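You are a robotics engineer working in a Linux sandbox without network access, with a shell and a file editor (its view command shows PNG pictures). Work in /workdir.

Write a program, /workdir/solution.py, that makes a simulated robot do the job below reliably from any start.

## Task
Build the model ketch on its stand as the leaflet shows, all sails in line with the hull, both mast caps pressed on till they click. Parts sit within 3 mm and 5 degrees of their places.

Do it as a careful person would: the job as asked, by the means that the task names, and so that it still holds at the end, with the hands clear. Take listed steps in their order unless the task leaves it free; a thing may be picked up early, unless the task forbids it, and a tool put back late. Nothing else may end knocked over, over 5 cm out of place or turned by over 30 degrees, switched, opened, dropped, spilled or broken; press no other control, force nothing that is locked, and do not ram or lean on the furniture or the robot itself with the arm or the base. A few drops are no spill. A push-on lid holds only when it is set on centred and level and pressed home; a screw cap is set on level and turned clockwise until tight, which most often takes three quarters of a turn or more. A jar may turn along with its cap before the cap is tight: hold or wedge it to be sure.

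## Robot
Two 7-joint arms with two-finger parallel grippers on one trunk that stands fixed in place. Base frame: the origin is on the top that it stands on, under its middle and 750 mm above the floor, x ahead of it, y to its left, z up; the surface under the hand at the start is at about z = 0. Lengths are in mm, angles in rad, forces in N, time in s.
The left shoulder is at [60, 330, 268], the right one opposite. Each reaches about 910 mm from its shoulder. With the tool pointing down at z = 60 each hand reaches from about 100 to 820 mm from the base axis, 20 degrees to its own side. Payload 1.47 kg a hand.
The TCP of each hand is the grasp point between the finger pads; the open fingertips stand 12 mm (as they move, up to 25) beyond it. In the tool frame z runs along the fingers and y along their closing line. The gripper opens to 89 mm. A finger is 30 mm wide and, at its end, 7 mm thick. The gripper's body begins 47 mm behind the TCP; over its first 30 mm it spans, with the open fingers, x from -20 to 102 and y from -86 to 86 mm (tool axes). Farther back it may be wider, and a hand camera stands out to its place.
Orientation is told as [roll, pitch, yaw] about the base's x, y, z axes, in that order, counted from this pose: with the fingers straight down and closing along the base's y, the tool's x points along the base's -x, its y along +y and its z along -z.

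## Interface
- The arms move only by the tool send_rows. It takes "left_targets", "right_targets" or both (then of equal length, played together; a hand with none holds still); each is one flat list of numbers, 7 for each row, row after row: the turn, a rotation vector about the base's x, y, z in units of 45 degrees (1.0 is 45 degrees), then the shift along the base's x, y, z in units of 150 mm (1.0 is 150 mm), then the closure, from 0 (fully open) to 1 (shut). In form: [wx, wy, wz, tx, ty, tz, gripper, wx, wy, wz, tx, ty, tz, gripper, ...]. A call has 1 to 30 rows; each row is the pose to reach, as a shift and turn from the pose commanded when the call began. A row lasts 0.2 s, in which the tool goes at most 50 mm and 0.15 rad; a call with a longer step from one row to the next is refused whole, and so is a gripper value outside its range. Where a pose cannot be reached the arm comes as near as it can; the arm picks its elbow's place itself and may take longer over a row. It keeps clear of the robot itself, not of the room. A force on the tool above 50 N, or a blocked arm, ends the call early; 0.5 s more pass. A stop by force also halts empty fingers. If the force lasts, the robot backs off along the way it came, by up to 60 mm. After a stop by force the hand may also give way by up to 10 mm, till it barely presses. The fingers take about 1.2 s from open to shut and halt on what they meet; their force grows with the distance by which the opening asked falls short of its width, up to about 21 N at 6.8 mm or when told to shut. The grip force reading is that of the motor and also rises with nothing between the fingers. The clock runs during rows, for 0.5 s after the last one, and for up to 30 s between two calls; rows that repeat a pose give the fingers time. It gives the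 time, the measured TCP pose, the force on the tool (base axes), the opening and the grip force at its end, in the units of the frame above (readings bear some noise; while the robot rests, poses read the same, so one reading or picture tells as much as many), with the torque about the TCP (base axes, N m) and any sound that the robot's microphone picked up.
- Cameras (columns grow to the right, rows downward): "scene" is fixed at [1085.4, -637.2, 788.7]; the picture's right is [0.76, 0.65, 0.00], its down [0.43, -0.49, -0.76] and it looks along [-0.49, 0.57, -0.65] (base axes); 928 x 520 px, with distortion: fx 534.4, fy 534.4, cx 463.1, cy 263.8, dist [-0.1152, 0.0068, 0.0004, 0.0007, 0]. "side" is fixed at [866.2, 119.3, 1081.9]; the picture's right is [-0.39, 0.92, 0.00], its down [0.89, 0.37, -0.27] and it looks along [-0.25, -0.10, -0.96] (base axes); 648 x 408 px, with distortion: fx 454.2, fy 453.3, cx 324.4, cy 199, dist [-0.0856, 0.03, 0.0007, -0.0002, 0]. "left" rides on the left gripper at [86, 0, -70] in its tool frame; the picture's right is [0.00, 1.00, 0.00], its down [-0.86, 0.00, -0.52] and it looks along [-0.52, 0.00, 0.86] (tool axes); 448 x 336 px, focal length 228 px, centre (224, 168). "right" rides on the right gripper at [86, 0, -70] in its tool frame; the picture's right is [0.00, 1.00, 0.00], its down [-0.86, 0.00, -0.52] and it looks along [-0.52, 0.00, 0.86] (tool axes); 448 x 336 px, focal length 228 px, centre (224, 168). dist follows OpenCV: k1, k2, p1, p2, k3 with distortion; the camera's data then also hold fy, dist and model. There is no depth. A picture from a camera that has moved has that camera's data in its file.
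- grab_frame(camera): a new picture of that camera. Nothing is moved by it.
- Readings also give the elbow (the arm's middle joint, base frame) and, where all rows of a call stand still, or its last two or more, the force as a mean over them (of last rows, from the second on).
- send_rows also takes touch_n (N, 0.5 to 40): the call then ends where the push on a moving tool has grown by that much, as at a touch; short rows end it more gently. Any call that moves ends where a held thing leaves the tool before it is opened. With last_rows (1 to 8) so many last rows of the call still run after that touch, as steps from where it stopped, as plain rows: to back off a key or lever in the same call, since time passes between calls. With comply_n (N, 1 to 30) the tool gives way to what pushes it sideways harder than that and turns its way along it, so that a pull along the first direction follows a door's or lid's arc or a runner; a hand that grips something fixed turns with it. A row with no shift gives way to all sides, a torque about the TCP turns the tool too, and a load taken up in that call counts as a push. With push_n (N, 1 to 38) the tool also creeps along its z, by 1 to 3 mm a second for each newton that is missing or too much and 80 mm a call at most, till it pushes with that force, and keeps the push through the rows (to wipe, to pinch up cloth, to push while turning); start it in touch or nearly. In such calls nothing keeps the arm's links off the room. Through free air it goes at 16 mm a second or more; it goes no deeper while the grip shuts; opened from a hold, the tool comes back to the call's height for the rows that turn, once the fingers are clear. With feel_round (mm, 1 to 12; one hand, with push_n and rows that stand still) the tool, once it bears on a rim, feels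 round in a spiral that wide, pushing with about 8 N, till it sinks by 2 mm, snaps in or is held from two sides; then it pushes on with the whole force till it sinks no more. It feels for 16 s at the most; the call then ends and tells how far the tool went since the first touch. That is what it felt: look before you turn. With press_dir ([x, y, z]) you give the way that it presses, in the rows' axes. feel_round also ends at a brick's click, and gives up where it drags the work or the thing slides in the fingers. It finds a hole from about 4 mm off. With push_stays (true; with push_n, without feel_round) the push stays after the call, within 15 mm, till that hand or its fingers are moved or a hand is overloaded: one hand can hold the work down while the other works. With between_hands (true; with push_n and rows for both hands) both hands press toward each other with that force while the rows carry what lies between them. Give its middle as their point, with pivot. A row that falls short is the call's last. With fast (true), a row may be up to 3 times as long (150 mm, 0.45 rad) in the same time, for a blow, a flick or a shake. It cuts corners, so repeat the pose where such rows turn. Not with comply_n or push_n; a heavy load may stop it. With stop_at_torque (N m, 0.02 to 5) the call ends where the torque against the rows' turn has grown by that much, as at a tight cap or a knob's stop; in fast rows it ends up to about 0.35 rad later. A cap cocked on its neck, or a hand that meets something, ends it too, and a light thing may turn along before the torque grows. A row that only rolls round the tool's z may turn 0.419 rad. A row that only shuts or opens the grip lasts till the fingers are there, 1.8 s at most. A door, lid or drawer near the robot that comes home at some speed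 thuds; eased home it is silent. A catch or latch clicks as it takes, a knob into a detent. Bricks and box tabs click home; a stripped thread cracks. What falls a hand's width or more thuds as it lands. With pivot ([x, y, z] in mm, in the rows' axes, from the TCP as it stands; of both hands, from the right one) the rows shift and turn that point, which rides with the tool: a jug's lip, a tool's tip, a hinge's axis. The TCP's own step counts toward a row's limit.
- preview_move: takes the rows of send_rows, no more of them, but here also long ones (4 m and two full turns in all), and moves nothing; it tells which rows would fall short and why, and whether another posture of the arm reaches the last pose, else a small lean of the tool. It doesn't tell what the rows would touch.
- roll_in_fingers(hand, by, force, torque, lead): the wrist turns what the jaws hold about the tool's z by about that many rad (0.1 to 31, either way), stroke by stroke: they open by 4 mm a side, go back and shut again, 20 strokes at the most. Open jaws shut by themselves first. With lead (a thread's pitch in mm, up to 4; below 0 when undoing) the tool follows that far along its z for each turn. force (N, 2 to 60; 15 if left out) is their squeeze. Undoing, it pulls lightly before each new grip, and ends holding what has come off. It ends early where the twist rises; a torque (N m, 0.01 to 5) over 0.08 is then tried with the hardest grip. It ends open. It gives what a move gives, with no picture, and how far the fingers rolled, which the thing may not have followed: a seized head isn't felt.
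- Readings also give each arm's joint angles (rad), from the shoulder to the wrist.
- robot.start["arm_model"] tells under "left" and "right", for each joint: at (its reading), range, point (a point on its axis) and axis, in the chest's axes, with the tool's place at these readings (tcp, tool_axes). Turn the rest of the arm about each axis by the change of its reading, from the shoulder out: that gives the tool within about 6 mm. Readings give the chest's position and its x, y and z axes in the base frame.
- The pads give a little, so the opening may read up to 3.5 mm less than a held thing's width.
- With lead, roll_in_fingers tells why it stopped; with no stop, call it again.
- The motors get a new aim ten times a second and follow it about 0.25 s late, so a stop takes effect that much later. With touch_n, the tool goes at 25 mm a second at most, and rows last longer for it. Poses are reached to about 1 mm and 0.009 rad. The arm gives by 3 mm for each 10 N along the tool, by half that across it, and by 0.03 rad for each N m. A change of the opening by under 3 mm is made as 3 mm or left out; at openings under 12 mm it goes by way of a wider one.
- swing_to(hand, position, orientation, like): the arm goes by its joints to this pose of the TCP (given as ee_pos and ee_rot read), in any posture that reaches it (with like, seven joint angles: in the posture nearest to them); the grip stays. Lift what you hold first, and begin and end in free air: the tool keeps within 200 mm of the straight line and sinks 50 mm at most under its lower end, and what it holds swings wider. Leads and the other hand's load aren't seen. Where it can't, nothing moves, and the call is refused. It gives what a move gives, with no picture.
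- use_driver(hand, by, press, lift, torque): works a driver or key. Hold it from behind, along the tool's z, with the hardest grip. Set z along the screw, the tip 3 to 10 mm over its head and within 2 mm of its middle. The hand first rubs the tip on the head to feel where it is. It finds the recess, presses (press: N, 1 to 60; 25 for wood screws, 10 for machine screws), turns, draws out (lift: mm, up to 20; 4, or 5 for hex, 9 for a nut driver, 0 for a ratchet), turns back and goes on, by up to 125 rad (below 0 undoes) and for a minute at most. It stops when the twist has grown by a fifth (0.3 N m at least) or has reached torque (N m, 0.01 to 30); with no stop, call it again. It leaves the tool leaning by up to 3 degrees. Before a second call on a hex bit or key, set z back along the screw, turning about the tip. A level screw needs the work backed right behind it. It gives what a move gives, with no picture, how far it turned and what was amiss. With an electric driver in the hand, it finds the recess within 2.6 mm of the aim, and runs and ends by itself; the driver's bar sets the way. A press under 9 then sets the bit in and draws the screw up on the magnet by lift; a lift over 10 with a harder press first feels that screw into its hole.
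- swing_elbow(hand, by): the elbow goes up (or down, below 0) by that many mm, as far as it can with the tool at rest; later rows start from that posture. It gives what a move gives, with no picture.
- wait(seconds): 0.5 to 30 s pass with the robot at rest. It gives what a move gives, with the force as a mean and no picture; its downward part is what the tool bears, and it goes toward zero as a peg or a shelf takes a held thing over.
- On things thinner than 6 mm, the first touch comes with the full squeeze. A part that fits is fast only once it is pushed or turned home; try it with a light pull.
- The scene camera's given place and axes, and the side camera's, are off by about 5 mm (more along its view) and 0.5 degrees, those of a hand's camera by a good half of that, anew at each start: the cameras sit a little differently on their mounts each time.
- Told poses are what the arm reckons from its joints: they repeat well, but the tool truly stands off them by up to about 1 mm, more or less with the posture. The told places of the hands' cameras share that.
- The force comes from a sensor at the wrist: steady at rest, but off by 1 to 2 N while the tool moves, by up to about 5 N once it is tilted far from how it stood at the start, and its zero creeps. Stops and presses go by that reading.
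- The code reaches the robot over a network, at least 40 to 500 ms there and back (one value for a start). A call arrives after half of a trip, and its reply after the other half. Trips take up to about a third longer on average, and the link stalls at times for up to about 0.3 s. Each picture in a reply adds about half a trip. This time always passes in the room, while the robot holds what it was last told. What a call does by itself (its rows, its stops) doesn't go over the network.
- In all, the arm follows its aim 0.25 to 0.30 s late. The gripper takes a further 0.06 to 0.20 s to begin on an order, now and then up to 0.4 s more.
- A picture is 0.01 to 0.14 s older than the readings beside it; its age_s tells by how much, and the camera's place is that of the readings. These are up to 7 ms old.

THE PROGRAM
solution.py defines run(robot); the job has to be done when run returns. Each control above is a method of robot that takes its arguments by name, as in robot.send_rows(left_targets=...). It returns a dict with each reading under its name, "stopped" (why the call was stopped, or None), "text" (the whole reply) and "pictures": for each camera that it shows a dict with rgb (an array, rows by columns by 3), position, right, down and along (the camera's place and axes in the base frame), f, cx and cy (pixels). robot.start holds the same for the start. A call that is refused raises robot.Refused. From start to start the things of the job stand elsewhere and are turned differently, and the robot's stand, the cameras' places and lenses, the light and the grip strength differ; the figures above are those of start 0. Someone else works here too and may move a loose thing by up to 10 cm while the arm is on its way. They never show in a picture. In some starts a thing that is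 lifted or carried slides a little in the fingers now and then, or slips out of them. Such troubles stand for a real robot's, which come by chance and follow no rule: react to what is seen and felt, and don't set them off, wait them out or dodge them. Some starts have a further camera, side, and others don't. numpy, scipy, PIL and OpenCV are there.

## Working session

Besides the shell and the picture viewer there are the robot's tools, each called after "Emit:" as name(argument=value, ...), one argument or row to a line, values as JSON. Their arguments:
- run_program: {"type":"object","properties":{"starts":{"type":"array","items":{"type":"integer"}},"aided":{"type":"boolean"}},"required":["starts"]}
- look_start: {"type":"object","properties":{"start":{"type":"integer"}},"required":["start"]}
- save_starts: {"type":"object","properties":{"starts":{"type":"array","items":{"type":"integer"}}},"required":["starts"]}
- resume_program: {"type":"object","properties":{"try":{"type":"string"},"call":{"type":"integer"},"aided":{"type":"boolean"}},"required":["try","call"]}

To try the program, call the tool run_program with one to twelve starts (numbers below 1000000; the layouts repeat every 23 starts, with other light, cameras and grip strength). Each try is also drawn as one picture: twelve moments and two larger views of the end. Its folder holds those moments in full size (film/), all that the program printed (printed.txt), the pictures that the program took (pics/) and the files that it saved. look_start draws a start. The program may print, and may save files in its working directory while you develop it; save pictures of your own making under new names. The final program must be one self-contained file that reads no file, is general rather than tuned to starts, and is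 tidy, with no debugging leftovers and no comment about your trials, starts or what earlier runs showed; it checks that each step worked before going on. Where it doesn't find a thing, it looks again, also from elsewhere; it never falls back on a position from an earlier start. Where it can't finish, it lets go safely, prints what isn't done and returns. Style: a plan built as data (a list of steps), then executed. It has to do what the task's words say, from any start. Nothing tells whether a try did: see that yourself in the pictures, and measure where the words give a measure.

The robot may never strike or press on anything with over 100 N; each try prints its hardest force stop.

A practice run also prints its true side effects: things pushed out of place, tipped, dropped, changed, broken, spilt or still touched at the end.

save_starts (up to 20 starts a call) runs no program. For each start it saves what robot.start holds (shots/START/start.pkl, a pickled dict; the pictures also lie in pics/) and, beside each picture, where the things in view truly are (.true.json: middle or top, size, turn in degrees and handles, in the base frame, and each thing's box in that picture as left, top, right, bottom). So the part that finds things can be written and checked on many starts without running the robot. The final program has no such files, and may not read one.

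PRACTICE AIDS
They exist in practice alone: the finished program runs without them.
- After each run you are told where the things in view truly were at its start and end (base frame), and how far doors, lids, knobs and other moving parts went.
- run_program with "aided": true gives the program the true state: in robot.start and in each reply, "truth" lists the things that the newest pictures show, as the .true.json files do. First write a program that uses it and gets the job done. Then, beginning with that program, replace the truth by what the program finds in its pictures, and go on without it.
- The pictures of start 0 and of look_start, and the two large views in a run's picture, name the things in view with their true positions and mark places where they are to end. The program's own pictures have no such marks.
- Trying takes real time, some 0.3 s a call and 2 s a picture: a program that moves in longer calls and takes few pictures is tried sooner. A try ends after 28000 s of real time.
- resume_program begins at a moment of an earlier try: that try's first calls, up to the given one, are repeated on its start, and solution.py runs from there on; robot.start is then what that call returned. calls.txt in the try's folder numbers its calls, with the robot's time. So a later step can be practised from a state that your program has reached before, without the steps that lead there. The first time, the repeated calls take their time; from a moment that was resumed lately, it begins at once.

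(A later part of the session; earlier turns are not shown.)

```bash
cd /workdir; cat dev/p9_do.py
```

```text
# ---------------------------------------------------------------- the job

PROBES = np.array([(r * np.cos(a), r * np.sin(a)) for r, n in ((1.5, 4), (2.8, 8)) for a in np.arange(n) * 2 * np.pi / n])
EASY, HARD = 17, 45  # the costs up to which a transfer is made at once, and at all


class Job(Workplace):

    # ---- choosing how to move a part

    def foreseen(self, part):
        """What will stand round a part when its turn has come."""
        earlier = [p for p in itertools.takewhile(lambda p: p is not part, self.parts.values()) if not p.built]
        return self.bodies(part, *earlier) + [Body(self.goal(p), p.shape) for p in earlier]

    def stations(self, part, bodies, pose, travel, spares):
        return [Station(arm, self.room(arm, bodies), part.kind, pose, travel, spares, part.misses * (spares is TAKING))
                for arm in self.arms]

    @staticmethod
    def way_out(part):
        """The shift that takes a part clear of its support."""
        if part.support == "seat":
            return drawing(part.kind, part.pose, part.kind.entry + 3)
        return EZ * (20 + part.kind.draw * (part.support == "holder"))

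    def arrivals(self, part):
        goal = self.goal(part)
        return self.stations(part, self.foreseen(part), goal, drawing(part.kind, goal, part.kind.entry + 3), LEAVING)

    def direct(self, part):
        takes = self.stations(part, self.foreseen(part), part.pose, self.way_out(part), TAKING)
        return plan_transfer(takes, self.arrivals(part), HARD)

    def stopover(self, part, limit):
        """A free place on the board from which a part is easier to fit, and the transfer to it; None if there is none."""
        now, later = self.bodies(part), self.foreseen(part)
        takes, arrivals = self.stations(part, now, part.pose, self.way_out(part), TAKING), self.arrivals(part)
        bounds = [plan_transfer(ends, ends, limit) for ends in (takes, arrivals)]
        if None in bounds:
            return None
        found, enough = [], sum(bound.cost for bound in bounds) + 10
        for pose in free_places(part, self.board.pose, now + later, [arm.shoulder for arm in self.arms]):
            there = plan_transfer(takes, self.stations(part, now, pose, 20 * EZ, LEAVING), limit)
            if there:
                onward = plan_transfer(self.stations(part, later, pose, 20 * EZ, TAKING), arrivals, limit)
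                if onward or limit == HARD:
                    found.append((there.cost + (onward.cost if onward else HARD + angle(pose[:3, 2], EZ) / 5), there, pose))
                    enough += 0.5
            if found and min(found, key=first)[0] < enough:
                break
        note(f"  stopovers {[round(float(f[0])) for f in found]} enough {enough:.0f}")
        return min(found, key=first)[1:] if found else None

    def make_handy(self, part):
        """Moves a part to a better place if it would be hard to take to its seat from where it lies."""
        for _ in range(3):
            direct = self.direct(part)
            if not direct or direct.cost > EASY:
                self.locate(part)
                direct = self.direct(part)
            note(f"  handy? {part.name} {direct and round(float(direct.cost))}")
            stopover = None if direct and direct.cost <= EASY else self.stopover(part, direct.cost - 4 if direct else HARD)
            if stopover is None:
                part.handy = direct is not None
                return
            transfer, pose = stopover
            self.take(part, transfer)
            self.lay(transfer.arm, pose @ transfer.last, 20 * EZ, "ground")

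    # ---- handling

    def take(self, part, transfer):
        arm, pinch = transfer.arm, transfer.pinch
        part.pose = part.pose @ transfer.first
        tool = part.pose @ transfer.grasp
        note(f"  take {part.name} {arm.side} cost {transfer.cost:.1f} tilt {angle(tool[:3, 2], -EZ):.0f} grasp {transfer.grasp[:3, 3].round(1)} z {transfer.grasp[:3, 2].round(2)} x {transfer.grasp[:3, 0].round(2)} open {transfer.opening}")
        part.misses.append(tool)
        self.move(arm, tool @ shift(z=-BACK_OFF), transfer.opening)
        hover, blockers = self.look(arm), self.bodies(part)
        track(part, [hover], blockers, (1, 1, 0.2, 0.4, 0.4, 0.7), (3, 3, 0))
        score = likeness(part, [hover], blockers)
        note(f"    hover {score:.2f}", part)
        if score < SEEN - 0.1:
            raise Setback(f"the {part.name} is not to be seen under the hand")
        tool = part.pose @ transfer.grasp
        arm.follow([tool @ shift(z=-finger_tip(pinch.width) - 20)])
        if arm.follow([tool], touch_n=5) and gap(arm.pose, tool)[0] > 2:
            raise Setback(f"the fingers met something beside the {part.name}")
        fit([(hover, part), (self.look(arm), part)], {part: (0.7, 0.7, 0.2, 0.4, 0.4, 0.7)}, blockers, (3, 2, 2))
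        arm.grip(0)
        note(f"    gripped {arm.opening} force {arm.force}")
        if abs(arm.opening - pinch.width) > 2.5 + 0.05 * pinch.width:
            arm.grip(transfer.opening)
            raise Setback(f"the grip missed the {part.name}")
        arm.source = inv(self.board.pose) @ part.pose, self.way_out(part), part.support
        held = inv(arm.pose) @ part.pose
        point, across = apply(held, pinch.point), held[:3, :3] @ pinch.across
        if len(part.kind.skews) == 1:
            held = about(point, align(across, EY * np.sign(across[1]))) @ held
        part.pose, part.carrier, part.support, part.handy, part.built = shift(y=-point[1]) @ held, arm.side, None, False, False
        arm.held, part.misses = part, []
        arm.hold = part.pose, self.look(arm)
        arm.follow([shift(*arm.source[1]) @ arm.aim], step=12)
        self.check_hold(arm)

    def check_hold(self, arm):
        """Looks whether the part has slid in the fingers, and fits it there."""
        view, blockers, part = self.look(arm), self.bodies(), arm.held
        part.pose, earlier = arm.hold
        before = anchor = part.pose

        def scores():
            return np.array([agreement([(v, part)], blockers)[0] for v in (view, earlier)])

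        if part.kind.swivels:
            seek(part, [view], blockers, swivelled(before, range(-8, 9)), (0, 0, 0), HELD, 2)
        else:
            fit([(view, part)], {part: HELD}, blockers, (3, 2, 2))
        near, unmoved = part.pose, scores()
        poses = [turn(EY, a) @ near for a in (-16, -8, -4, 0, 4, 8, 16)]
        sideways = part.kind.large  # of a small part, one view does not tell how far off it is
        seek(part, [view], blockers, poses, (8 * sideways, 0, 8), (0.3 + 2 * sideways, 0.3, 2, 0.8, 3, 0.8), 2)
        gain = scores() - unmoved
        slid = gain[0] > 0.1 and gain[0] - gain[1] > 0.22 and unmoved[0] + gain[0] > 0.3
        if slid:
            arm.hold = part.pose, view
        else:
            part.pose = near
        d = part.pose @ inv(anchor)
        note(f"    held {unmoved.round(2)} gain {gain.round(2)} {'SLID' * int(slid)} opening {arm.opening} moved {(middle_of(part) - apply(anchor, part.shape.middle)).round(1)} {np.degrees(rotvec(d)).round(1)} force {arm.force}")
        return view

    def beside(self, arm, pose):
        """A free pose to one side of a given one, or else above it, from which the camera sees past what the hand holds."""
        room = self.room(arm)
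        wide = 20 + arm.held.shape.size[1] * 0.7
        for rise, aside in itertools.product((10, 30, 60), (wide, -wide)):
            other = shift(z=rise) @ pose @ shift(y=aside)
            if (min(room.hand_clearance(other, arm.opening), room.clearance(other @ arm.held.pose, arm.held.shape)) > 8
                    and Posture(arm.shoulder, other).possible() and room.arm_clearance(arm.shoulder, other[None]) > 5):
                return other
        return shift(z=30) @ pose

    @staticmethod
    def feed(arm, tool, way, entry):
        """Feeds what the hand holds to a pose along a way. It gives way to the sides, and feels round where it is stopped.

        entry: how far before that pose the part meets its seat. Tells whether it went in.
        """
        arm.settle()
        free, aside, left = arm.force, np.zeros(3), (tool - arm.aim)[:3, 3] @ way
        probes, stops = iter(PROBES @ align(EZ, way)[:3, :2].T), []
        against = touched = 0
        for _ in range(80):
            step = 2.0 if left > entry - 5 or left < 5 or touched or against > 0.8 else min(16, left - 3)
            touched = arm.follow([shift(*aside - way * (left - step)) @ tool], **({"touch_n": 3} if step > 3 else {}))
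            against = (free - arm.force) @ way
            across = arm.force - free + against * way
            sideways = np.linalg.norm(across)
            left = (tool - arm.pose)[:3, 3] @ way
            if sideways > 0.5 or against > 0.5 or left < 0:
                note(f"      left {left:.1f} against {against:.1f} across {across.round(1)} aside {aside.round(1)} {arm.reply['stopped'] and 'stop'}")
            if left < -2.5:
                return True
            if against <= arm.held.kind.firm:
                aside += unit(across) * np.clip(0.5 * sideways - 0.15, 0, 0.7)
                continue
            stops.append(left)
            inside = left < max(entry, *stops) - 2.5
            if left < 1.5 or not entry or inside and (sideways < 0.8 or len(stops) > 5):
                return True
            if len(stops) > 12 or np.linalg.norm(aside) > 5:
                return inside
            steered = sideways > 0.3 + 0.12 * against
            aside = aside + (0.4 if inside else 0.9) * unit(across) if steered else next(probes)
            left += 1
            arm.follow([shift(*-way * (1 + 0.3 * against)) @ arm.aim, shift(*aside - way * left) @ tool])
        return False

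    @staticmethod
    def release(arm, way, support):
        arm.follow([shift(*-way * 0.3) @ arm.aim])
        arm.let_loose().support = support
        arm.grip(max(14, arm.opening + 9))
        arm.back_off()

    def lay(self, arm, pose, travel, support):
        """Sets the held part down at a pose, from which the given shift would take it out again."""
        way, entry = -unit(travel), round(max(0, np.linalg.norm(travel) - 20))
        self.move(arm, shift(*travel) @ pose @ inv(arm.held.pose))
        self.check_hold(arm)
        tool = pose @ inv(arm.held.pose)
        arm.follow([shift(*travel) @ tool, shift(*-way * (entry + 12)) @ tool])
        if not self.feed(arm, tool, way, entry):
            arm.follow([shift(*travel) @ tool], step=8)
            raise Setback(f"the {arm.held.name} cannot be put back")
        self.release(arm, way, support)

    def put(self, arm, like):
        """Brings the held part to its seat, lines it up by eye and feeds it in."""
        part, kind = arm.held, arm.held.kind

        def tool(back, berth=(0, 0, 0)):
            return self.goal(part) @ shift(*np.subtract(berth, np.multiply(kind.way, back))) @ like @ inv(part.pose)

        def hover(rise):
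            return shift(z=rise) @ tool(kind.entry + 3, kind.berth)

        def look():
            views.append(self.check_hold(arm))
            if self.fit_seat(part, views):
                del views[:-1]

        def shortfall():
            return (tool(kind.snap) - arm.pose)[:3, 3] @ way

        for _ in range(2):
            views = []
            self.move(arm, self.beside(arm, hover(10)))
            look()
            self.move(arm, hover(10))
            look()
            arm.follow([hover(10), hover(1)])
            look()
            if self.room(arm).hand_clearance(tool(kind.snap), arm.opening + 6) < -1.5:
                raise Setback(f"the {part.name} has slid too far in the fingers")
            way = -drawing(kind, self.goal(part), 1)
            arm.follow([hover(0)])
            fed, caught = self.feed(arm, tool(kind.snap), way, kind.entry - kind.snap), max(2.5, kind.entry - (16 if kind.large else 3))
            if shortfall() > caught:
                look()
            note(f"    fed {fed} short {shortfall():.1f} rel {(inv(self.goal(part)) @ arm.pose @ part.pose)[:3, 3].round(1)}")
            if shortfall() <= caught:
                return self.release(arm, way, "seat")
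            arm.follow([shift(*way * (shortfall() + kind.snap - kind.entry - 3)) @ arm.aim], step=8)
        raise Setback(f"the {part.name} does not go in")

    def seated(self, part, proud=0.0):
        """Whether a part is in its place, or short of it by no more than `proud`. A sail's trim is left out."""
        kind, goal = part.kind, self.goal(part)
        off = apply(inv(goal), part.pose[:3, 3])
        off += np.multiply(kind.way, np.clip(-off @ kind.way, 0, proud))
        degrees = angle(part.pose[:3, 2], goal[:3, 2]) if kind.swivels else mismatch(kind, part.pose, goal)
        note(f"    error {part.name} {off.round(1)} {degrees:.1f} {np.degrees(rotvec(inv(goal) @ part.pose)).round(1)}")
        return np.linalg.norm(off) < 2.4 and degrees < kind.play

    def clear(self):
        """Gets the hands clear after a setback. What they hold goes back to where it came from."""
        for arm in self.away(None):
            if not arm.held:
                arm.back_off()
        if self.board.pose is not None:
            self.review()
        for arm in self.arms:
            if arm.held:
                self.lay(arm, self.board.pose @ arm.source[0], *arm.source[1:])

    # ---- the plan's actions

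    def fit(self, part):
        """Takes a part from where it is to its seat, and makes sure that it sits there."""
        for other in self.parts.values():
            if not other.built and not other.handy and other.pose is not None and other.support in ("ground", "holder"):
                self.make_handy(other)
        self.locate(part)
        if part.support != "seat" or not self.seated(part, part.kind.snap):
            transfer = self.direct(part)
            if transfer is None:
                part.handy = False
                raise Setback(f"no grasp serves for the {part.name}")
            self.take(part, transfer)
            self.put(transfer.arm, transfer.last)
            if self.examine(part, [self.look(transfer.arm)]) < SEEN - 0.1 or not self.seated(part, part.kind.snap):
                raise Setback(f"the {part.name} does not sit right")
        part.built, part.pivot = True, part.kind.pivot

    def check(self, part):
        """Makes sure that a part still sits in its place, and fits it again if not."""
        if not part.built or self.examine(part) < SEEN - 0.1 or not self.seated(part):
            part.built = False
            self.fit(part)

    def reach_in(self, poses, costs, opening, bodies):
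        """Brings a hand to hover before the cheapest of the poses that it can come to along its fingers."""
        found = []
        for arm in self.arms:
            room = self.room(arm, bodies)
            totals = costs + np.maximum(*(Posture(arm.shoulder, poses @ shift(z=-back)).strain for back in (0, 30)))
            for k in np.argsort(totals)[:np.isfinite(totals).sum()]:
                path = stack(lambda back: poses[k] @ shift(z=-back), (-3, 10, 30))
                if min(room.hand_clearance(pose, opening) for pose in path) > 3 and room.arm_clearance(arm.shoulder, path) > 5:
                    found.append((totals[k] + len(self.away(arm)), arm, poses[k]))
                    break
        if not found:
            raise Setback("no room for the hand")
        _, arm, pose = min(found, key=first)
        note(f"    reach in {arm.side} {_:.1f} tilt {angle(pose[:3, 2], -EZ):.0f}")
        self.move(arm, pose @ shift(z=-30), opening)
        return arm, pose

    def press(self, cap):
        """Presses a cap home with the shut fingertips. The push is aimed between the stand's posts, so that the boat does not tip."""
        if not cap.built:
            self.fit(cap)
        dome = apply(cap.pose, DOME)
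        foot = apply(self.stand.pose, (np.clip(apply(inv(self.stand.pose), dome)[0], -48, 48), 0, 30))
        way = unit(foot - dome)
        turns = np.array([turn(EZ, yaw) @ turn(EY, pitch) @ TOOL_DOWN for yaw in range(0, 360, 15) for pitch in range(-30, 31, 5)])
        poses = shift(*dome) @ turns @ shift(z=-DOME_RADIUS - finger_tip(0))
        arm, pose = self.reach_in(poses, (np.degrees(np.arccos((turns[:, :3, 2] @ way).clip(-1, 1))) / 10) ** 2, 0,
                                  self.bodies(cap, cap.parent))
        arm.follow([pose @ shift(z=-5)])
        arm.settle()
        free, clicked = arm.force, False
        arm.follow([pose @ shift(z=3)], step=1, touch_n=1.5)
        for _ in range(30):
            push = free - arm.force
            note(f"      press {(arm.pose - pose)[:3, 3].round(1)} push {push.round(1)} {arm.reply.get('heard')}")
            clicked = "click" in str(arm.reply.get("heard"))
            if clicked or push @ way > 34 or gap(arm.pose, pose)[0] > 14:
                break
            arm.follow([shift(*way * 0.8 - np.clip(0.1 * (push - way * (push @ way)), -0.7, 0.7)) @ arm.aim])
        self.look(arm)
        for _ in range(6):
            if np.linalg.norm(arm.force - free) > 1:
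                arm.follow([shift(*(arm.force - free) * 0.15) @ arm.aim])
                note(f"      ease {(arm.pose - pose)[:3, 3].round(1)} push {(free - arm.force).round(1)}")
        arm.back_off()
        cap.built = self.examine(cap) > SEEN - 0.1 and self.seated(cap, cap.kind.snap)
        if not (clicked and cap.built):
            raise Setback(f"the {cap.name} did not click home")

    def trim(self, sail):
        """Turns a sail into line with the hull, by shutting the fingers loosely round it from above."""
        for _ in range(4):
            self.examine(sail)
            self.seated(sail)
            line = self.goal(sail)
            if abs(heading(inv(line) @ sail.pose)) < 1.2:
                return
            others = [part for part in self.parts.values() if part.kind.swivels and part.parent is sail.parent]
            point = apply(line, sail.kind.sheet)
            swing = max(abs(np.sin(np.radians(heading(inv(line) @ other.pose)))) for other in others)
            opening = min(FULL_OPENING, 18 + 2 * swing * (20 - sail.kind.sheet[0]))
            leans = list(itertools.product((0, 180), range(-45, 46, 15)))
            poses = np.array([line @ shift(*sail.kind.sheet) @ turn(EZ, flip) @ turn(EY, lean) @ TOOL_DOWN @ shift(z=10 - finger_tip(6))
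                              for flip, lean in leans])
            arm, pose = self.reach_in(poses, (np.array(leans)[:, 1] / 20) ** 2, opening, self.bodies())
            if not arm.follow([pose], touch_n=3):
                arm.grip(6)
                note(f"    trimmed {arm.opening} {arm.force}")
                self.look(arm)
                for other in others:
                    other.pose = self.goal(other)
                arm.grip(20)
            arm.back_off()
        raise Setback(f"the {sail.name} does not stay in line")

    def carry_out(self, action, *parts):
        """Does one step, with more tries after setbacks. Gives the last setback if it could not be done."""
        trouble = None
        for _ in range(TRIES):
            try:
                if trouble:
                    self.clear()
                return getattr(self, action)(*parts)
            except Setback as setback:
                trouble = setback
                note(f"SETBACK {setback}")
        return trouble

    def withdraw(self):
        """Sets down what is still held and takes the hands away."""
        with suppress(Setback):
            self.clear()
        for arm in self.arms:
            with suppress(Setback):
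                if arm.held:
                    arm.follow([shift(z=-arm.pose[2, 3]) @ arm.aim], step=5, touch_n=3)
                    self.release(arm, -EZ, None)
                self.travel(arm, self.home(arm))


def run(robot):
    job = Job(robot)
    left, trouble = list(PLAN), job.carry_out("get_ready")
    while left and not trouble:
        note(f"== {left[0].action} {left[0].part}")
        trouble = job.carry_out(left[0].action, job.parts[left[0].part])
        if not trouble:
            left.pop(0)
    job.withdraw()
    if trouble:
        print(f"Stopped: {trouble}. Not done: " + ", ".join(f"{step.action} {step.part}" for step in left))
    else:
        print("The ketch is built.")
```

```bash
cd /workdir; cat dev/p8_job.py; cat dev/d1.py
```

```text
# ---------------------------------------------------------------- the plan

@dataclass
class Step:
    """What is to be done with a part; for a fit, also what it goes onto and where on that."""
    action: str
    part: str
    parent: str = None
    seat: tuple = None


PLAN = [
    Step("fit", "red hull", "stand", (0, 0, 29.5)),
    Step("fit", "blue hull", "red hull", (0, 0, 46.8)),
    Step("fit", "rudder", "blue hull", (-143, 0, -2)),
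    Step("fit", "bowsprit", "blue hull", (120, 0, 4.2)),
    Step("fit", "cask", "blue hull", (-29, 0, 0)),
    Step("fit", "hatch", "blue hull", (76, 0, 0)),
    Step("fit", "dinghy", "blue hull", (13, 0, 0)),
    Step("fit", "cabin", "blue hull", (-62, 0, 0)),
    Step("fit", "lifebuoy", "cabin", (0, 0, 19.4)),
    Step("fit", "short mast", "blue hull", (-95, 0, 0)),
    Step("fit", "long mast", "blue hull", (50, 0, 0)),
    Step("fit", "small sail", "short mast", (0, 0, 24)),
    Step("fit", "large sail", "long mast", (0, 0, 24)),
    Step("fit", "topsail", "long mast", (0, 0, 118)),
    Step("fit", "foresail", "blue hull", (103, 0, 0)),
    Step("fit", "mizzen cap", "short mast", (0, 0, 108)),
    Step("press", "mizzen cap"),
    Step("fit", "main cap", "long mast", (0, 0, 184)),
    Step("press", "main cap"),
    *[Step("check", name) for name in ("rudder", "bowsprit", "cask", "hatch", "dinghy", "cabin", "lifebuoy", "foresail")],
    Step("trim", "large sail"),
    Step("trim", "topsail"),
    Step("trim", "small sail"),
]
TRIES = 7


# ---------------------------------------------------------------- the workplace: what is where, moving and looking

HOME_HEIGHT = 340.0
SURVEY = ((-330, 40), (-350, -150), (-120, -170), (-100, 20), (130, 20), (130, -170), (370, -150), (350, 40))
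SEEN = 0.25  # the likeness from which a part counts as seen


@dataclass(eq=False)
class Part(Body):
    kind: Kind = None
    parent: Body = None
    seat: np.ndarray = None
    support: str = "ground"  # or "holder" or "seat"; None while it is not known where it fell
    tumbled: bool = False  # whether it may lie any way up
    handy: bool = False  # whether it lies so that one move will take it to its seat
    built: bool = False
    misses: list = field(default_factory=list)  # tool poses with which it could not be taken


def swivelled(pose, degrees):
    return [pose @ turn(EZ, a) for a in degrees]


def middle_of(body):
    return apply(body.pose, body.shape.middle)


class Workplace:
    def __init__(self, robot):
        self.robot = robot
        self.arms = [Arm(robot, side) for side in ("left", "right")]
        self.greys = {arm.side: np.array([4.8, 0.05, 0.12]) for arm in self.arms}
        self.stand, self.board, self.holders, self.leaflet = (
            Body(None, shape, name) for shape, name in
            ((STAND, "stand"), (BOARD, "board"), (HOLDERS, "holders"), (LEAFLET, "leaflet")))
        self.parts = {}
        for step in PLAN:
            if step.action == "fit":
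                kind = KINDS[step.part]
                self.parts[step.part] = Part(None, kind.shape, step.part, kind=kind, seat=shift(*step.seat),
                                             parent=self.parts.get(step.parent, self.stand))

    def bodies(self, *but):
        """All that stands in a known place."""
        known = [self.stand, self.holders, self.leaflet, *self.parts.values()]
        return [b for b in known if b.pose is not None and b.carrier is None and b not in but]

    def room(self, arm, bodies=None):
        parked = [Body(self.home(other), PALM) for other in self.arms if other is not arm]
        return Room(self.board.pose, (self.bodies() if bodies is None else bodies) + parked)

    def goal(self, part):
        """Where a part belongs. On a mast it follows the mast's lean, but stays in line with the hull."""
        parent = part.parent
        if parent is not self.stand and not parent.built:
            return self.goal(parent) @ part.seat
        pose = parent.pose
        if parent is not self.stand and parent.kind.symmetry == ROUND:
            keel = parent.parent.pose
            pose = shift(*pose[:3, 3] - keel[:3, 3]) @ about(keel[:3, 3], align(keel[:3, 2], pose[:3, 2])) @ keel
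        return pose @ part.seat

    def level(self, body):
        """The height at which the stand, or a part on it, belongs."""
        return BOARD_HEIGHT if body is self.stand else self.level(body.parent) + body.seat[2, 3]

    def riders(self, body):
        built = [part for part in self.parts.values() if part.built and part.parent is body]
        return built + [rider for part in built for rider in self.riders(part)]

    @staticmethod
    def home(arm):
        side = np.sign(arm.shoulder[1])
        return shift(390, 420 * side, HOME_HEIGHT) @ turn(EZ, 90 * side) @ TOOL_DOWN

    def away(self, arm):
        """The other arms that are not at home."""
        return [other for other in self.arms if other is not arm and gap(other.pose, self.home(other))[0] > 20]

    def move(self, arm, goal, opening=None):
        """Brings a hand to a pose by a free way, once the other one is out of the way."""
        for other in self.away(arm):
            self.travel(other, self.home(other))
        self.travel(arm, goal, opening)

    def travel(self, arm, goal, opening=None):
        if opening is not None and opening < arm.opening - 2:
            arm.grip(opening)
        legs = route(arm, goal, self.room(arm), arm.opening if opening is None else opening)
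        if legs is None:
            raise Setback("no free way")
        for k, poses in enumerate(legs):
            if opening is not None and k == len(legs) // 2:
                arm.closure = closure_for(opening)
            stopped = arm.travel(poses[1:-1:2] + poses[-1:])
            if stopped:
                raise Setback(f"stopped on the way: {stopped}")
        if gap(arm.pose, goal)[0] > 3 and (arm.follow([goal]) or gap(arm.pose, goal)[0] > 3):
            raise Setback("the arm falls short")
        if opening is not None and abs(arm.opening - opening) > 2:
            arm.grip(opening)

    def look(self, arm):
        view = arm.look()
        view.balance(self.board.pose, self.bodies(), self.greys[arm.side])
        self.greys[arm.side] = view.grey
        return view

    def look_at(self, body, distance, earlier=(), arms=None, opening=80):
        """Takes a picture of a body from a free place with a clear view, away from the earlier views."""
        target, blockers, found = middle_of(body), self.bodies(body), []
        sample = apply(body.pose, body.shape.skin[0][::max(1, len(body.shape.skin[0]) // 40)])
        for arm in arms or self.arms:
            poses, costs = viewpoints(arm, target, distance, [view.pose[:3, 3] for view in earlier])
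            costs += len(self.away(arm)) + np.linalg.norm(target - arm.shoulder) / 100
            room, best = self.room(arm), np.inf
            for k in np.argsort(costs):
                if costs[k] >= best:
                    break
                if room.hand_clearance(poses[k], FULL_OPENING) >= 12 and room.arm_clearance(arm.shoulder, poses[k:k + 1]) > 10:
                    cost = costs[k] + 8 * obscured((poses[k] @ arm.mount.pose)[:3, 3], sample, blockers).mean()
                    found.append((cost, arm, poses[k]))
                    best = min(best, cost)
        if not found:
            raise Setback(f"no view of the {body.name}")
        _, arm, pose = min(found, key=first)
        self.move(arm, pose, opening)
        return self.look(arm)

    def inspect(self, body, count=2, views=(), arms=None):
        """Close views of a body: the given ones and new ones, up to a count."""
        views = list(views)
        while len(views) < count:
            views.append(self.look_at(body, 135 + 0.8 * body.shape.radius, views, arms))
        return views

    def survey(self, centre, reach, distance, views=()):
        """Views that together show the table round a centre: the given ones, and new ones for what they lack."""
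        views, spots = list(views), apply(centre, grid((*reach, 0), 30))
        spots = spots[~obscured(centre[:3, 3] + 5000 * EZ, spots, self.bodies())]
        for k in itertools.count():
            if not len(spots):
                return views
            if k == len(views):
                crowd = (np.linalg.norm(spots[:, None] - spots, axis=2) < 0.45 * distance).sum(1)
                spot = spots[crowd.argmax()]
                spots = spots[np.linalg.norm(spots - spot, axis=1) > 50]
                views.append(self.look_at(Body(shift(*spot), CAP, "table"), distance))
            spots = spots[~views[k].shows(spots, 1.6 * distance, self.bodies())]

    # ---- getting ready

    def get_ready(self):
        """Finds the tray and the leaflet, calibrates the hands' cameras and finds the loose parts."""
        for arm in self.arms:
            arm.follow([shift(z=max(0, HOME_HEIGHT - arm.pose[2, 3])) @ arm.pose])
            arm.travel(leg(arm.shoulder, arm.pose, self.home(arm), arm.wind)[0][::-2][::-1])
        picture = self.robot.grab_frame(camera="scene")["pictures"]["scene"]
        overview = View(picture, Body(camera_pose(picture)))
        self.set_tray(find_tray(overview))
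        self.leaflet.pose = find_leaflet([overview], self.board.pose)
        views = [self.look_at(Body(self.board.pose @ shift(*spot), CAP, "tray"), 330, opening=opening)
                 for spot, opening in zip(SURVEY, itertools.cycle((30, 55, FULL_OPENING, 70)))]
        for arm in self.arms:
            self.fit_fingers(arm, [arm.first_view, *views])
        tray = Body(self.board.pose, TRAY)
        track(tray, views, (), (5, 5, 1, 0.1, 0.1, 1), (25, 25, 0), [(0, 0, a) for a in (-1, 0, 1)])
        self.set_tray(tray.pose)
        views += self.calibrate(views)
        fit([(overview, tray)], {overview.mount: (8, 8, 8, 0.7, 0.7, 0.7)}, (), (10, 8, 6, 4, 3, 2))
        self.leaflet.pose = find_leaflet([overview], self.board.pose)
        self.find_parts(views)

    def set_tray(self, pose):
        """Takes the tray to lie flat on the table at a pose, with the parts that come in holders in them."""
        pose = shift(*pose[:2, 3], BOARD_HEIGHT) @ turn(EZ, heading(pose))
        self.stand.pose = self.board.pose = self.holders.pose = pose
        for part in self.parts.values():
            if part.kind.holder is not None:
                part.pose, part.support = pose @ part.kind.holder, "holder"

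    @staticmethod
    def fit_fingers(arm, views):
        """Corrects the camera's place on the hand by where it sees the fingers."""
        terms = [(view, finger) for view in views if view.side == arm.side for finger in fingers_of(view)]
        for reach, step, blur in ((8, 1.0, 1.5), (1.6, 0.4, 0)):
            shifts = grid([reach] * 3, step)
            arm.mount.pose = shift(*-shifts[agreement(terms, (), shifts, blur).argmax()]) @ arm.mount.pose
        fit(terms, {arm.mount: (2, 2, 2, 0.3, 0.3, 0.3)}, reaches=(3, 2, 2))

    def calibrate(self, earlier):
        """Fits each camera's mount from views all round the stand, and brings both arms to agree on where that is."""
        stands, taken = [], []
        for arm in self.arms:
            taken += self.inspect(self.stand, 4, arms=[arm])
            views = [view for view in [arm.first_view, *earlier, *taken] if view.side == arm.side]
            stand = Body(self.stand.pose, STAND)
            terms = [(view, body) for view in views for body in [stand, *fingers_of(view)]]
            fit(terms, {stand: (2, 2, 1, 0.1, 0.1, 0.5), arm.mount: (1, 1, 1, 0.35, 0.35, 0.35)}, self.bodies(self.stand), (5, 4, 3, 2, 2))
            stands.append(stand.pose)
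        self.set_tray(between(*stands, 0.5))
        for arm, stand in zip(self.arms, stands):
            arm.offset = (self.stand.pose - stand)[:3, 3]
            arm.pose = arm.aim = shift(*arm.offset) @ arm.pose
            note(f"offset {arm.offset.round(1)}")
        return taken

    # ---- finding parts

    def find_parts(self, views):
        """Finds the loose parts: the hulls first, then the small ones, each where it is likeliest."""
        centre, reach = self.board.pose @ shift(0, -80), (480, 170)
        views = self.survey(centre, reach, 330, views)
        for large in (True, False):
            missing = [part for part in self.parts.values() if part.pose is None and part.kind.large == large]
            offers = [(score, kind, pose) for kind in dict.fromkeys(part.kind for part in missing)
                      for score, pose in candidates(kind, False, views, self.bodies(), self.board.pose, centre, np.add(reach, 50))]
            for score, kind, pose in sorted(offers, key=first, reverse=True):
                part = next((part for part in missing if part.kind is kind and part.pose is None), None)
                clear = all(other.shape.distance(apply(inv(other.pose) @ pose, kind.shape.skin[0])) > -3 for other in self.bodies())
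                if part and clear and score > SEEN:
                    part.pose = pose
                    note(f"found {part.name} {score:.2f}", part)
        for part in self.parts.values():
            if part.pose is None:
                self.search(part)

    def locate(self, part):
        """Looks closely at a part and fits it; searches for it if it is not where it was."""
        if part.pose is None or part.support is None or self.examine(part) < SEEN:
            self.search(part)

    def search(self, part):
        """Looks for a part: in its holder or its seat if it was last near these, round that place, and then everywhere."""
        tray, kind, part.handy = self.board.pose, part.kind, False
        rounds = [(tray @ shift(0, -40), (540, 210), distance) for distance in (330, 220)]
        if part.pose is not None:
            last, part.tumbled = middle_of(part), part.tumbled or part.support != "ground"
            rounds.insert(0, (shift(*last[:2], BOARD_HEIGHT), (150, 150), 300))
            places = {"seat": self.goal(part), "holder": None if kind.holder is None else tray @ kind.holder}
            for part.support, part.pose in places.items():
                if part.pose is not None and np.linalg.norm((middle_of(part) - last)[:2]) < 40 and self.examine(part) > SEEN + 0.1:
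                    return
        part.support = "ground"
        for centre, reach, distance in rounds:
            part.pose = None
            views = self.survey(centre, reach, distance)
            offers = candidates(kind, part.tumbled, views, self.bodies(), tray, centre, np.add(reach, 30))
            note(f"  search {part.name} {len(views)} views {[round(float(score), 2) for score, _ in offers]}")
            for score, part.pose in offers[:3]:
                if score > 0.1 and self.examine(part) > SEEN + 0.05:
                    return
            part.pose, part.tumbled = None, True
        raise Setback(f"the {part.name} is nowhere to be seen")

    def examine(self, part, views=()):
        """Fits a part in close views, near where it is believed to be. Gives its likeness."""
        views = self.inspect(part, 2, views)
        if part.support == "holder":
            track(part, views, self.bodies(part), RESTING, (6, 6, 0), [(0, 0, a) for a in range(-32, 33, 4)])
        elif part.support == "seat":
            self.fit_seat(part, views)
            self.fit_seated(part, views)
        else:
            believed = part.pose
            while lead_of_best(part, believed, views, self.bodies(part), self.board.pose) < 0.05 and len(views) < 5:
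                views = self.inspect(part, len(views) + 1, views)
        score = likeness(part, views, self.bodies(part))
        note(f"  examined {part.name} {part.support} {len(views)} views {score:.2f} ({agreement([(v, part) for v in views], self.bodies(part))[0]:.2f})", part)
        return score

    def displace(self, body, pose):
        """Gives a body a new pose; all that is built on it goes along."""
        for rider in self.riders(body):
            rider.pose = pose @ inv(body.pose) @ rider.pose
        body.pose = pose

    def fit_seat(self, part, views):
        """Fits what a part goes onto. Tells whether the newest view shows that it has moved since the others."""
        parent, before = part.parent, part.parent.pose
        twin, blockers = Body(before, parent.shape, pivot=parent.pivot), [*self.bodies(parent), part]
        if sum(view.support(twin, STILL, blockers, 0)[1] for view in views) < 60:
            return False
        if parent.pivot:
            spread, reach = (0.7, 0.7, 0.7, 1, 1, 0), (0, 0, 0)
            turns = [(a, b, 0) for a in range(-2, 3) for b in range(-2, 3)]
        else:
            spread, reach, turns = (1, 1, 0.3, 0.4, 0.1, 0.3), (8, 8, 0), [(0, 0, a) for a in range(-3, 4)]
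            twin.pose = shift(*before[:2, 3], self.level(parent)) @ turn(EZ, heading(before))
        score, pose = track(twin, views, blockers, spread, reach, turns), twin.pose
        newest = agreement([(views[-1], twin)], blockers)[0]
        alone = track(twin, views[-1:], blockers, spread, reach, turns) if len(views) > 1 else 0
        moved = alone > max(0.35, newest + 0.15) and np.linalg.norm(apply(twin.pose, part.seat[:3, 3]) - apply(pose, part.seat[:3, 3])) > 2
        if moved or score > 0.2:
            self.displace(parent, twin.pose if moved else pose)
        note(f"    seat {score:.2f} {newest:.2f} {alone:.2f} {'MOVED' * int(moved)} moved {(apply(parent.pose, part.seat[:3, 3]) - apply(before, part.seat[:3, 3])).round(1)} {np.degrees(rotvec(parent.pose @ inv(before))).round(1)}")
        return moved

    def review(self):
        """Looks whether the tray has been pushed. If so, all that is on it has gone along."""
        views = self.inspect(self.stand, 2, arms=[arm for arm in self.arms if not arm.held])
        stand = Body(self.board.pose, STAND)
        score = track(stand, views, self.bodies(self.stand), (2, 2, 0.3, 0, 0, 0.5), (20, 20, 0), [(0, 0, a) for a in range(-8, 9)])
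        pose = shift(*stand.pose[:2, 3], BOARD_HEIGHT) @ turn(EZ, heading(stand.pose))
        note(f"  review {score:.2f} {np.round(gap(pose, self.board.pose), 1)}")
        if score < 0.3 or max(np.divide(gap(pose, self.board.pose), (2, 0.6))) < 1:
            return
        for part in self.bodies(self.stand, self.holders, self.leaflet):
            if part.support != "seat" and ground(self.board.pose, middle_of(part)) > 0:
                part.pose = pose @ inv(self.board.pose) @ part.pose
        self.stand.pose = self.board.pose = self.holders.pose = pose
        for part in self.parts.values():
            if part.built and part.kind.shape in (RED_HULL, BLUE_HULL):
                self.displace(part, self.goal(part))

    def fit_seated(self, part, views):
        """Fits a part that was let go in its seat, from where it belongs and from where it was let go."""
        goal = self.goal(part)
        like = min(goal @ likes_of(part.kind), key=lambda pose: gap(pose, part.pose)[1])
        turns = [(0, 0, a) for a in range(-30, 31, 2)] if part.kind.swivels else [(0, 0, 0), *np.r_[np.eye(3), -np.eye(3)] * 3]
        found = []
        for part.pose, doubt in ((like, 0), (part.pose, 0.02)):
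            found.append((track(part, views, self.bodies(part), (1, 1, 1, 1.5, 1.5, 2), (4, 4, 4), turns) - doubt, part.pose))
        part.pose = max(found, key=first)[1]


# ======== development harness
import pickle, time, os, traceback
DEV=dict(truth={},meta=[],t0=time.time(),job=None,calls=0,log=[],now=0)
TN={"red hull":"red lower hull","blue hull":"blue upper hull","cask":"water cask","hatch":"fore hatch","cabin":"deck cabin","main cap":"mast cap","mizzen cap":"mast cap"}
def note(text,part=None):
    extra=''
    if part is not None and part.pose is not None and part.carrier is None:
        extra=' at %s hd %.1f tilt %.1f'%(middle_of(part).round(1),heading(part.pose),angle(part.pose[:3,2],EZ))
        t=DEV['truth'].get(TN.get(part.name,part.name))
        if t: extra+=' TRUE %s %s %s'%(t['centre'],t['yaw'],t['tilt'])
    line='[%d t%d c%d v%d] '%(time.time()-DEV['t0'],DEV['now'],DEV['calls'],len(DEV['meta']))+text+extra
    open('log.txt','a').write(line+'\n')
    if text.startswith('SETBACK') and LOUD and 'dev' not in text: print(line[:110])
class Spy:
    def __init__(s,robot): s.r=robot;s.start=robot.start;s.Refused=robot.Refused;s.see(robot.start)
    def see(s,r):
        DEV['now']=r.get('time',DEV['now'])
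        for t in r.get('truth',[]) or []:
            if 'centre' in t: DEV['truth'][t['name']]=t
    def __getattr__(s,n):
        f=getattr(s.r,n)
        def call(**k):
            r=f(**k);DEV['calls']+=1;s.see(r)
            DEV['log'].append((n,{a:b for a,b in k.items() if 'targets' not in a},{a:b for a,b in r.items() if a not in ('pictures','truth','text')}))
            if r.get('heard'): note('   HEARD %s'%r['heard'])
            if r.get('stopped') and 'touch_n' not in k: note('   STOPPED %s'%r['stopped'][:90])
            return r
        return call
def state(job):
    return dict(arms=[(a.mount.pose.copy(),DEV['told'][a.side],a.shoulder,a.closure,a.offset) for a in job.arms],
        bodies={b.name:(None if b.pose is None else b.pose.copy(),b.carrier,getattr(b,'built',False),getattr(b,'support',None),getattr(b,'handy',None),getattr(b,'tumbled',None)) for b in [job.stand,job.board,job.holders,job.leaflet,*job.parts.values()]})
def look(self):
    self.settle()
    picture=self.robot.grab_frame(camera=self.side)["pictures"][self.side]
    DEV['meta'].append(dict(side=self.side,tool=self.pose,open=self.opening,cam={k:(cv2.imencode('.png',v)[1] if k=='rgb' else v) for k,v in picture.items()},state=state(DEV['job']),truth=dict(DEV['truth'])))
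    return self.view(picture)
Arm.look=look
_init=Workplace.__init__
def init(self,robot):
    _init(self,robot);DEV['job']=self;DEV['told']={a.side:a.mount.pose.copy() for a in self.arms}
Workplace.__init__=init
LOUD=True;STOP=None;EXTRA=None
_carry=Job.carry_out
def carry(self,action,*parts):
    if STOP and (action,*[p.name for p in parts])==STOP:
        if EXTRA: EXTRA(self)
        return Setback('dev stop')
    return _carry(self,action,*parts)
_search=Workplace.search
def search(self,part):
    if DEV.get('lost',0)>=LOST: raise Setback('dev: no more searching')
    try: return _search(self,part)
    except Setback as e:
        DEV['lost']=DEV.get('lost',0)+('nowhere' in str(e));raise
Workplace.search=search;LOST=1
_print=print
def print(t): _print(t[:130])
Job.carry_out=carry
_run=run
def run(robot):
    try: _run(Spy(robot))
    except Exception: print(traceback.format_exc()[-500:]);note(traceback.format_exc())
    note('END')
    pickle.dump(DEV['meta'],open('meta.pkl','wb'));pickle.dump(DEV['log'],open('calls.pkl','wb'))
```

```bash
cd /workdir; grep -n -E "press|ease|HEARD|STOPPED|SETBACK|reach in|error mizzen cap" runs/028_start3/log.txt | sed -n 1,90p | cut -c1-170
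```

```text
324:[1157 t1403 c1066 v192] SETBACK the foresail does not sit right
346:[1240 t1545 c1167 v207]     error mizzen cap [-0.3 -0.5  0. ] 0.5 [   0.5   -0.3 -105. ]
347:[1240 t1545 c1167 v207] == press mizzen cap
348:[1240 t1545 c1167 v207]     reach in right 0.1 tilt 15
349:[1247 t1560 c1175 v207]       press [-0.2  0.2 -0.4] push [ 0.  -0.1 -0.7] None
350:[1249 t1561 c1176 v207]       press [ 0.1  0.  -0.6] push [ 0.2  0.2 -2. ] None
351:[1249 t1561 c1177 v207]       press [-0.   0.  -0.6] push [ 0.1  0.1 -2.2] None
352:[1251 t1562 c1178 v207]       press [-0.2  0.6 -0.9] push [ 0.3  0.  -3.9] None
353:[1252 t1563 c1179 v207]       press [-0.2  0.9 -1.1] push [ 0.   0.  -3.9] None
354:[1253 t1564 c1180 v207]       press [ 0.7  1.6 -1.4] push [ 0.1  0.1 -5.2] None
355:[1254 t1565 c1181 v207]       press [ 0.6  1.9 -1.6] push [ 0.2  0.2 -4.8] None
356:[1255 t1566 c1182 v207]       press [ 1.1  2.  -1.7] push [ 0.1  0.1 -6. ] None
357:[1256 t1567 c1183 v207]       press [ 1.4  2.4 -2.2] push [ 0.2  0.5 -5.9] None
358:[1258 t1567 c1184 v207]       press [ 1.4  2.  -2.6] push [ 0.1  0.7 -6.2] None
359:[1259 t1568 c1185 v207]       press [ 0.9  2.1 -3. ] push [ 0.1  0.9 -7.3] None
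360:[1260 t1569 c1186 v207]       press [ 1.   2.9 -3. ] push [ 0.2  1.2 -7.8] None
361:[1261 t1570 c1187 v207]       press [ 1.5  3.2 -3.3] push [ 0.2  1.5 -9.1] None
362:[1262 t1571 c1188 v207]       press [ 1.3  2.9 -3.4] push [ 0.2  1.5 -8.9] None
363:[1263 t1572 c1189 v207]       press [ 2.3  3.2 -3.5] push [  0.3   1.8 -10.2] None
364:[1265 t1573 c1190 v207]       press [ 1.9  3.5 -3.5] push [  0.1   1.8 -10.3] None
365:[1266 t1574 c1191 v207]       press [ 2.8  4.1 -3.6] push [  0.3   2.1 -11.7] None
366:[1267 t1574 c1192 v207]       press [ 3.   3.8 -3.8] push [  0.    2.6 -12.7] None
367:[1268 t1575 c1193 v207]       press [ 2.7  4.2 -3.8] push [  0.2   2.5 -13.3] None
368:[1269 t1576 c1194 v207]       press [ 3.2  5.  -3.7] push [  0.2   2.9 -14.5] None
369:[1270 t1577 c1195 v207]       press [ 3.3  5.  -3.9] push [  0.1   3.1 -15.4] None
370:[1272 t1578 c1196 v207]    HEARD snap
371:[1272 t1578 c1196 v207]       press [ 3.1  5.1 -4.8] push [  0.3   3.2 -15.9] snap
372:[1273 t1579 c1197 v207]       press [ 3.   5.1 -4.8] push [  0.2   3.1 -15.8] None
373:[1274 t1580 c1198 v207]       press [ 3.5  5.9 -4.6] push [  0.4   3.5 -17.3] None
374:[1275 t1580 c1199 v207]       press [ 3.6  6.1 -4.6] push [  0.4   3.9 -18.5] None
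375:[1276 t1581 c1200 v207]       press [ 3.9  6.1 -4.7] push [  0.4   4.1 -19.9] None
376:[1277 t1582 c1201 v207]       press [ 3.9  6.  -4.7] push [  0.5   4.1 -19.8] None
377:[1278 t1583 c1202 v207]       press [ 4.   6.3 -4.8] push [  0.4   4.6 -21.3] None
378:[1279 t1584 c1203 v207]       press [ 4.4  6.6 -4.6] push [  0.5   4.8 -22.7] None
379:[1280 t1585 c1204 v207]       press [ 4.4  6.6 -4.6] push [  0.4   5.  -22.5] None
380:[1285 t1588 c1208 v208]       ease [ 3.6  7.1 -4.6] push [  0.4   4.2 -20.1]
381:[1286 t1589 c1209 v208]       ease [ 2.8  7.2 -4.3] push [  0.3   3.2 -16.1]
382:[1288 t1590 c1210 v208]       ease [ 2.6  7.8 -3.9] push [  0.4   2.3 -13.1]
383:[1289 t1590 c1211 v208]       ease [ 1.5  7.3 -3.7] push [  0.1   1.8 -10.7]
384:[1290 t1591 c1212 v208]       ease [ 1.4  7.3 -3.5] push [ 0.2  1.3 -9.2]
385:[1291 t1592 c1213 v208]       ease [ 0.7  7.9 -2.8] push [ 0.2  0.7 -7. ]
387:[1299 t1607 c1224 v210]     error mizzen cap [ 1.1 -1.2  0. ] 0.1 [ 0.00e+00 -1.00e-01 -1.05e+02]
388:[1299 t1607 c1224 v210] SETBACK the mizzen cap did not click home
390:[1310 t1629 c1237 v212]     reach in right 0.1 tilt 15
391:[1320 t1652 c1247 v212]       press [ 0.6  0.3 -0.7] push [ 0.2  0.2 -1. ] None
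392:[1322 t1653 c1248 v212]       press [ 0.9  0.2 -0.8] push [ 0.1  0.1 -2.1] None
393:[1323 t1654 c1249 v212]       press [ 0.6  0.7 -1.1] push [ 0.2  0.4 -3.7] None
394:[1324 t1655 c1250 v212]       press [ 0.5  0.7 -1.1] push [ 0.2  0.3 -3.6] None
395:[1325 t1656 c1251 v212]       press [ 0.5  1.1 -1.7] push [ 0.2  0.3 -4.4] None
396:[1326 t1657 c1252 v212]       press [ 0.4  1.2 -1.8] push [ 0.   0.3 -4.3] None
397:[1327 t1658 c1253 v212]       press [ 0.7  1.6 -2.1] push [ 0.1  0.3 -4.7] None
398:[1329 t1658 c1254 v212]       press [ 1.1  1.9 -2.7] push [ 0.1  0.6 -5.8] None
399:[1330 t1659 c1255 v212]       press [ 1.   1.9 -2.8] push [ 0.1  0.6 -5.7] None
400:[1331 t1660 c1256 v212]       press [ 1.6  2.  -2.9] push [ 0.1  0.8 -6.3] None
401:[1332 t1661 c1257 v212]       press [ 1.   1.7 -3.4] push [ 0.   1.1 -7.5] None
402:[1333 t1662 c1258 v212]       press [ 1.2  2.2 -3.4] push [ 0.1  1.1 -8. ] None
403:[1334 t1663 c1259 v212]       press [ 1.7  2.6 -3.5] push [ 0.3  1.5 -9.1] None
404:[1335 t1664 c1260 v212]       press [ 1.7  2.6 -3.5] push [ 0.1  1.6 -9.1] None
405:[1336 t1665 c1261 v212]       press [ 2.4  2.4 -3.8] push [  0.2   1.9 -10.3] None
406:[1338 t1665 c1262 v212]       press [ 2.3  2.7 -3.9] push [  0.2   2.3 -11.8] None
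407:[1339 t1666 c1263 v212]       press [ 2.3  2.7 -3.9] push [  0.1   2.3 -12. ] None
408:[1340 t1667 c1264 v212]       press [ 3.3  3.  -4.1] push [  0.1   2.6 -13.1] None
409:[1341 t1668 c1265 v212]       press [ 3.   2.9 -4.2] push [  0.2   3.  -14.4] None
410:[1342 t1669 c1266 v212]       press [ 2.9  2.9 -4.2] push [  0.2   3.1 -14.1] None
411:[1344 t1670 c1267 v212]       press [ 3.7  3.2 -4.3] push [  0.4   3.4 -16. ] None
412:[1345 t1671 c1268 v212]       press [ 3.5  3.3 -4.4] push [  0.1   3.8 -17.4] None
413:[1346 t1672 c1269 v212]       press [ 3.4  3.3 -4.4] push [  0.2   3.8 -17.4] None
414:[1347 t1672 c1270 v212]       press [ 4.   3.6 -4.2] push [  0.4   4.2 -18.5] None
415:[1348 t1673 c1271 v212]       press [ 4.   3.7 -4.2] push [  0.2   4.2 -18.5] None
416:[1350 t1674 c1272 v212]       press [ 3.9  3.8 -4.3] push [  0.2   4.6 -20.1] None
417:[1351 t1675 c1273 v212]       press [ 4.6  4.4 -4.2] push [  0.4   5.  -21.3] None
418:[1352 t1676 c1274 v212]       press [ 4.7  4.5 -4.2] push [  0.4   4.9 -21.3] None
419:[1353 t1677 c1275 v212]       press [ 4.6  4.8 -4.2] push [  0.3   5.4 -22.8] None
420:[1355 t1678 c1276 v212]       press [ 4.9  4.9 -4.3] push [  0.4   5.5 -23.9] None
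421:[1359 t1681 c1280 v213]       ease [ 3.7  4.9 -4.1] push [  0.2   4.6 -20. ]
422:[1360 t1681 c1281 v213]       ease [ 3.3  5.4 -3.7] push [  0.3   3.6 -16.5]
423:[1362 t1682 c1282 v213]       ease [ 2.2  5.1 -3.6] push [  0.1   2.8 -13.7]
424:[1363 t1683 c1283 v213]       ease [ 2.2  5.8 -3.3] push [  0.1   2.  -11.2]
425:[1364 t1684 c1284 v213]       ease [ 1.5  5.6 -2.9] push [ 0.   1.5 -9.4]
426:[1366 t1685 c1285 v213]       ease [ 0.8  5.5 -2.7] push [ 0.   1.  -8.1]
428:[1373 t1700 c1296 v215]     error mizzen cap [ 1.3 -0.6  0. ] 0.2 [ 2.00e-01 -1.00e-01 -1.05e+02]
429:[1373 t1700 c1296 v215] SETBACK the mizzen cap did not click home
431:[1385 t1723 c1309 v217]     reach in right 0.1 tilt 15
432:[1395 t1746 c1319 v217]       press [ 0.1  0.5 -0.6] push [-0.1  0.1 -0.7] None
433:[1396 t1747 c1320 v217]       press [ 0.   1.2 -0.8] push [ 0.   0.2 -2. ] None
434:[1397 t1748 c1321 v217]       press [-0.1  1.1 -0.9] push [ 0.   0.2 -2.8] None
435:[1398 t1749 c1322 v217]       press [ 0.3  0.9 -1.1] push [ 0.   0.4 -3.8] None
436:[1400 t1750 c1323 v217]       press [ 0.   1.2 -1.6] push [ 0.2  0.3 -4.4] None
437:[1401 t1751 c1324 v217]       press [-0.1  1.3 -1.7] push [ 0.   0.3 -4.3] None
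438:[1402 t1752 c1325 v217]       press [ 0.1  1.9 -2.3] push [ 0.   0.3 -4.7] None
```

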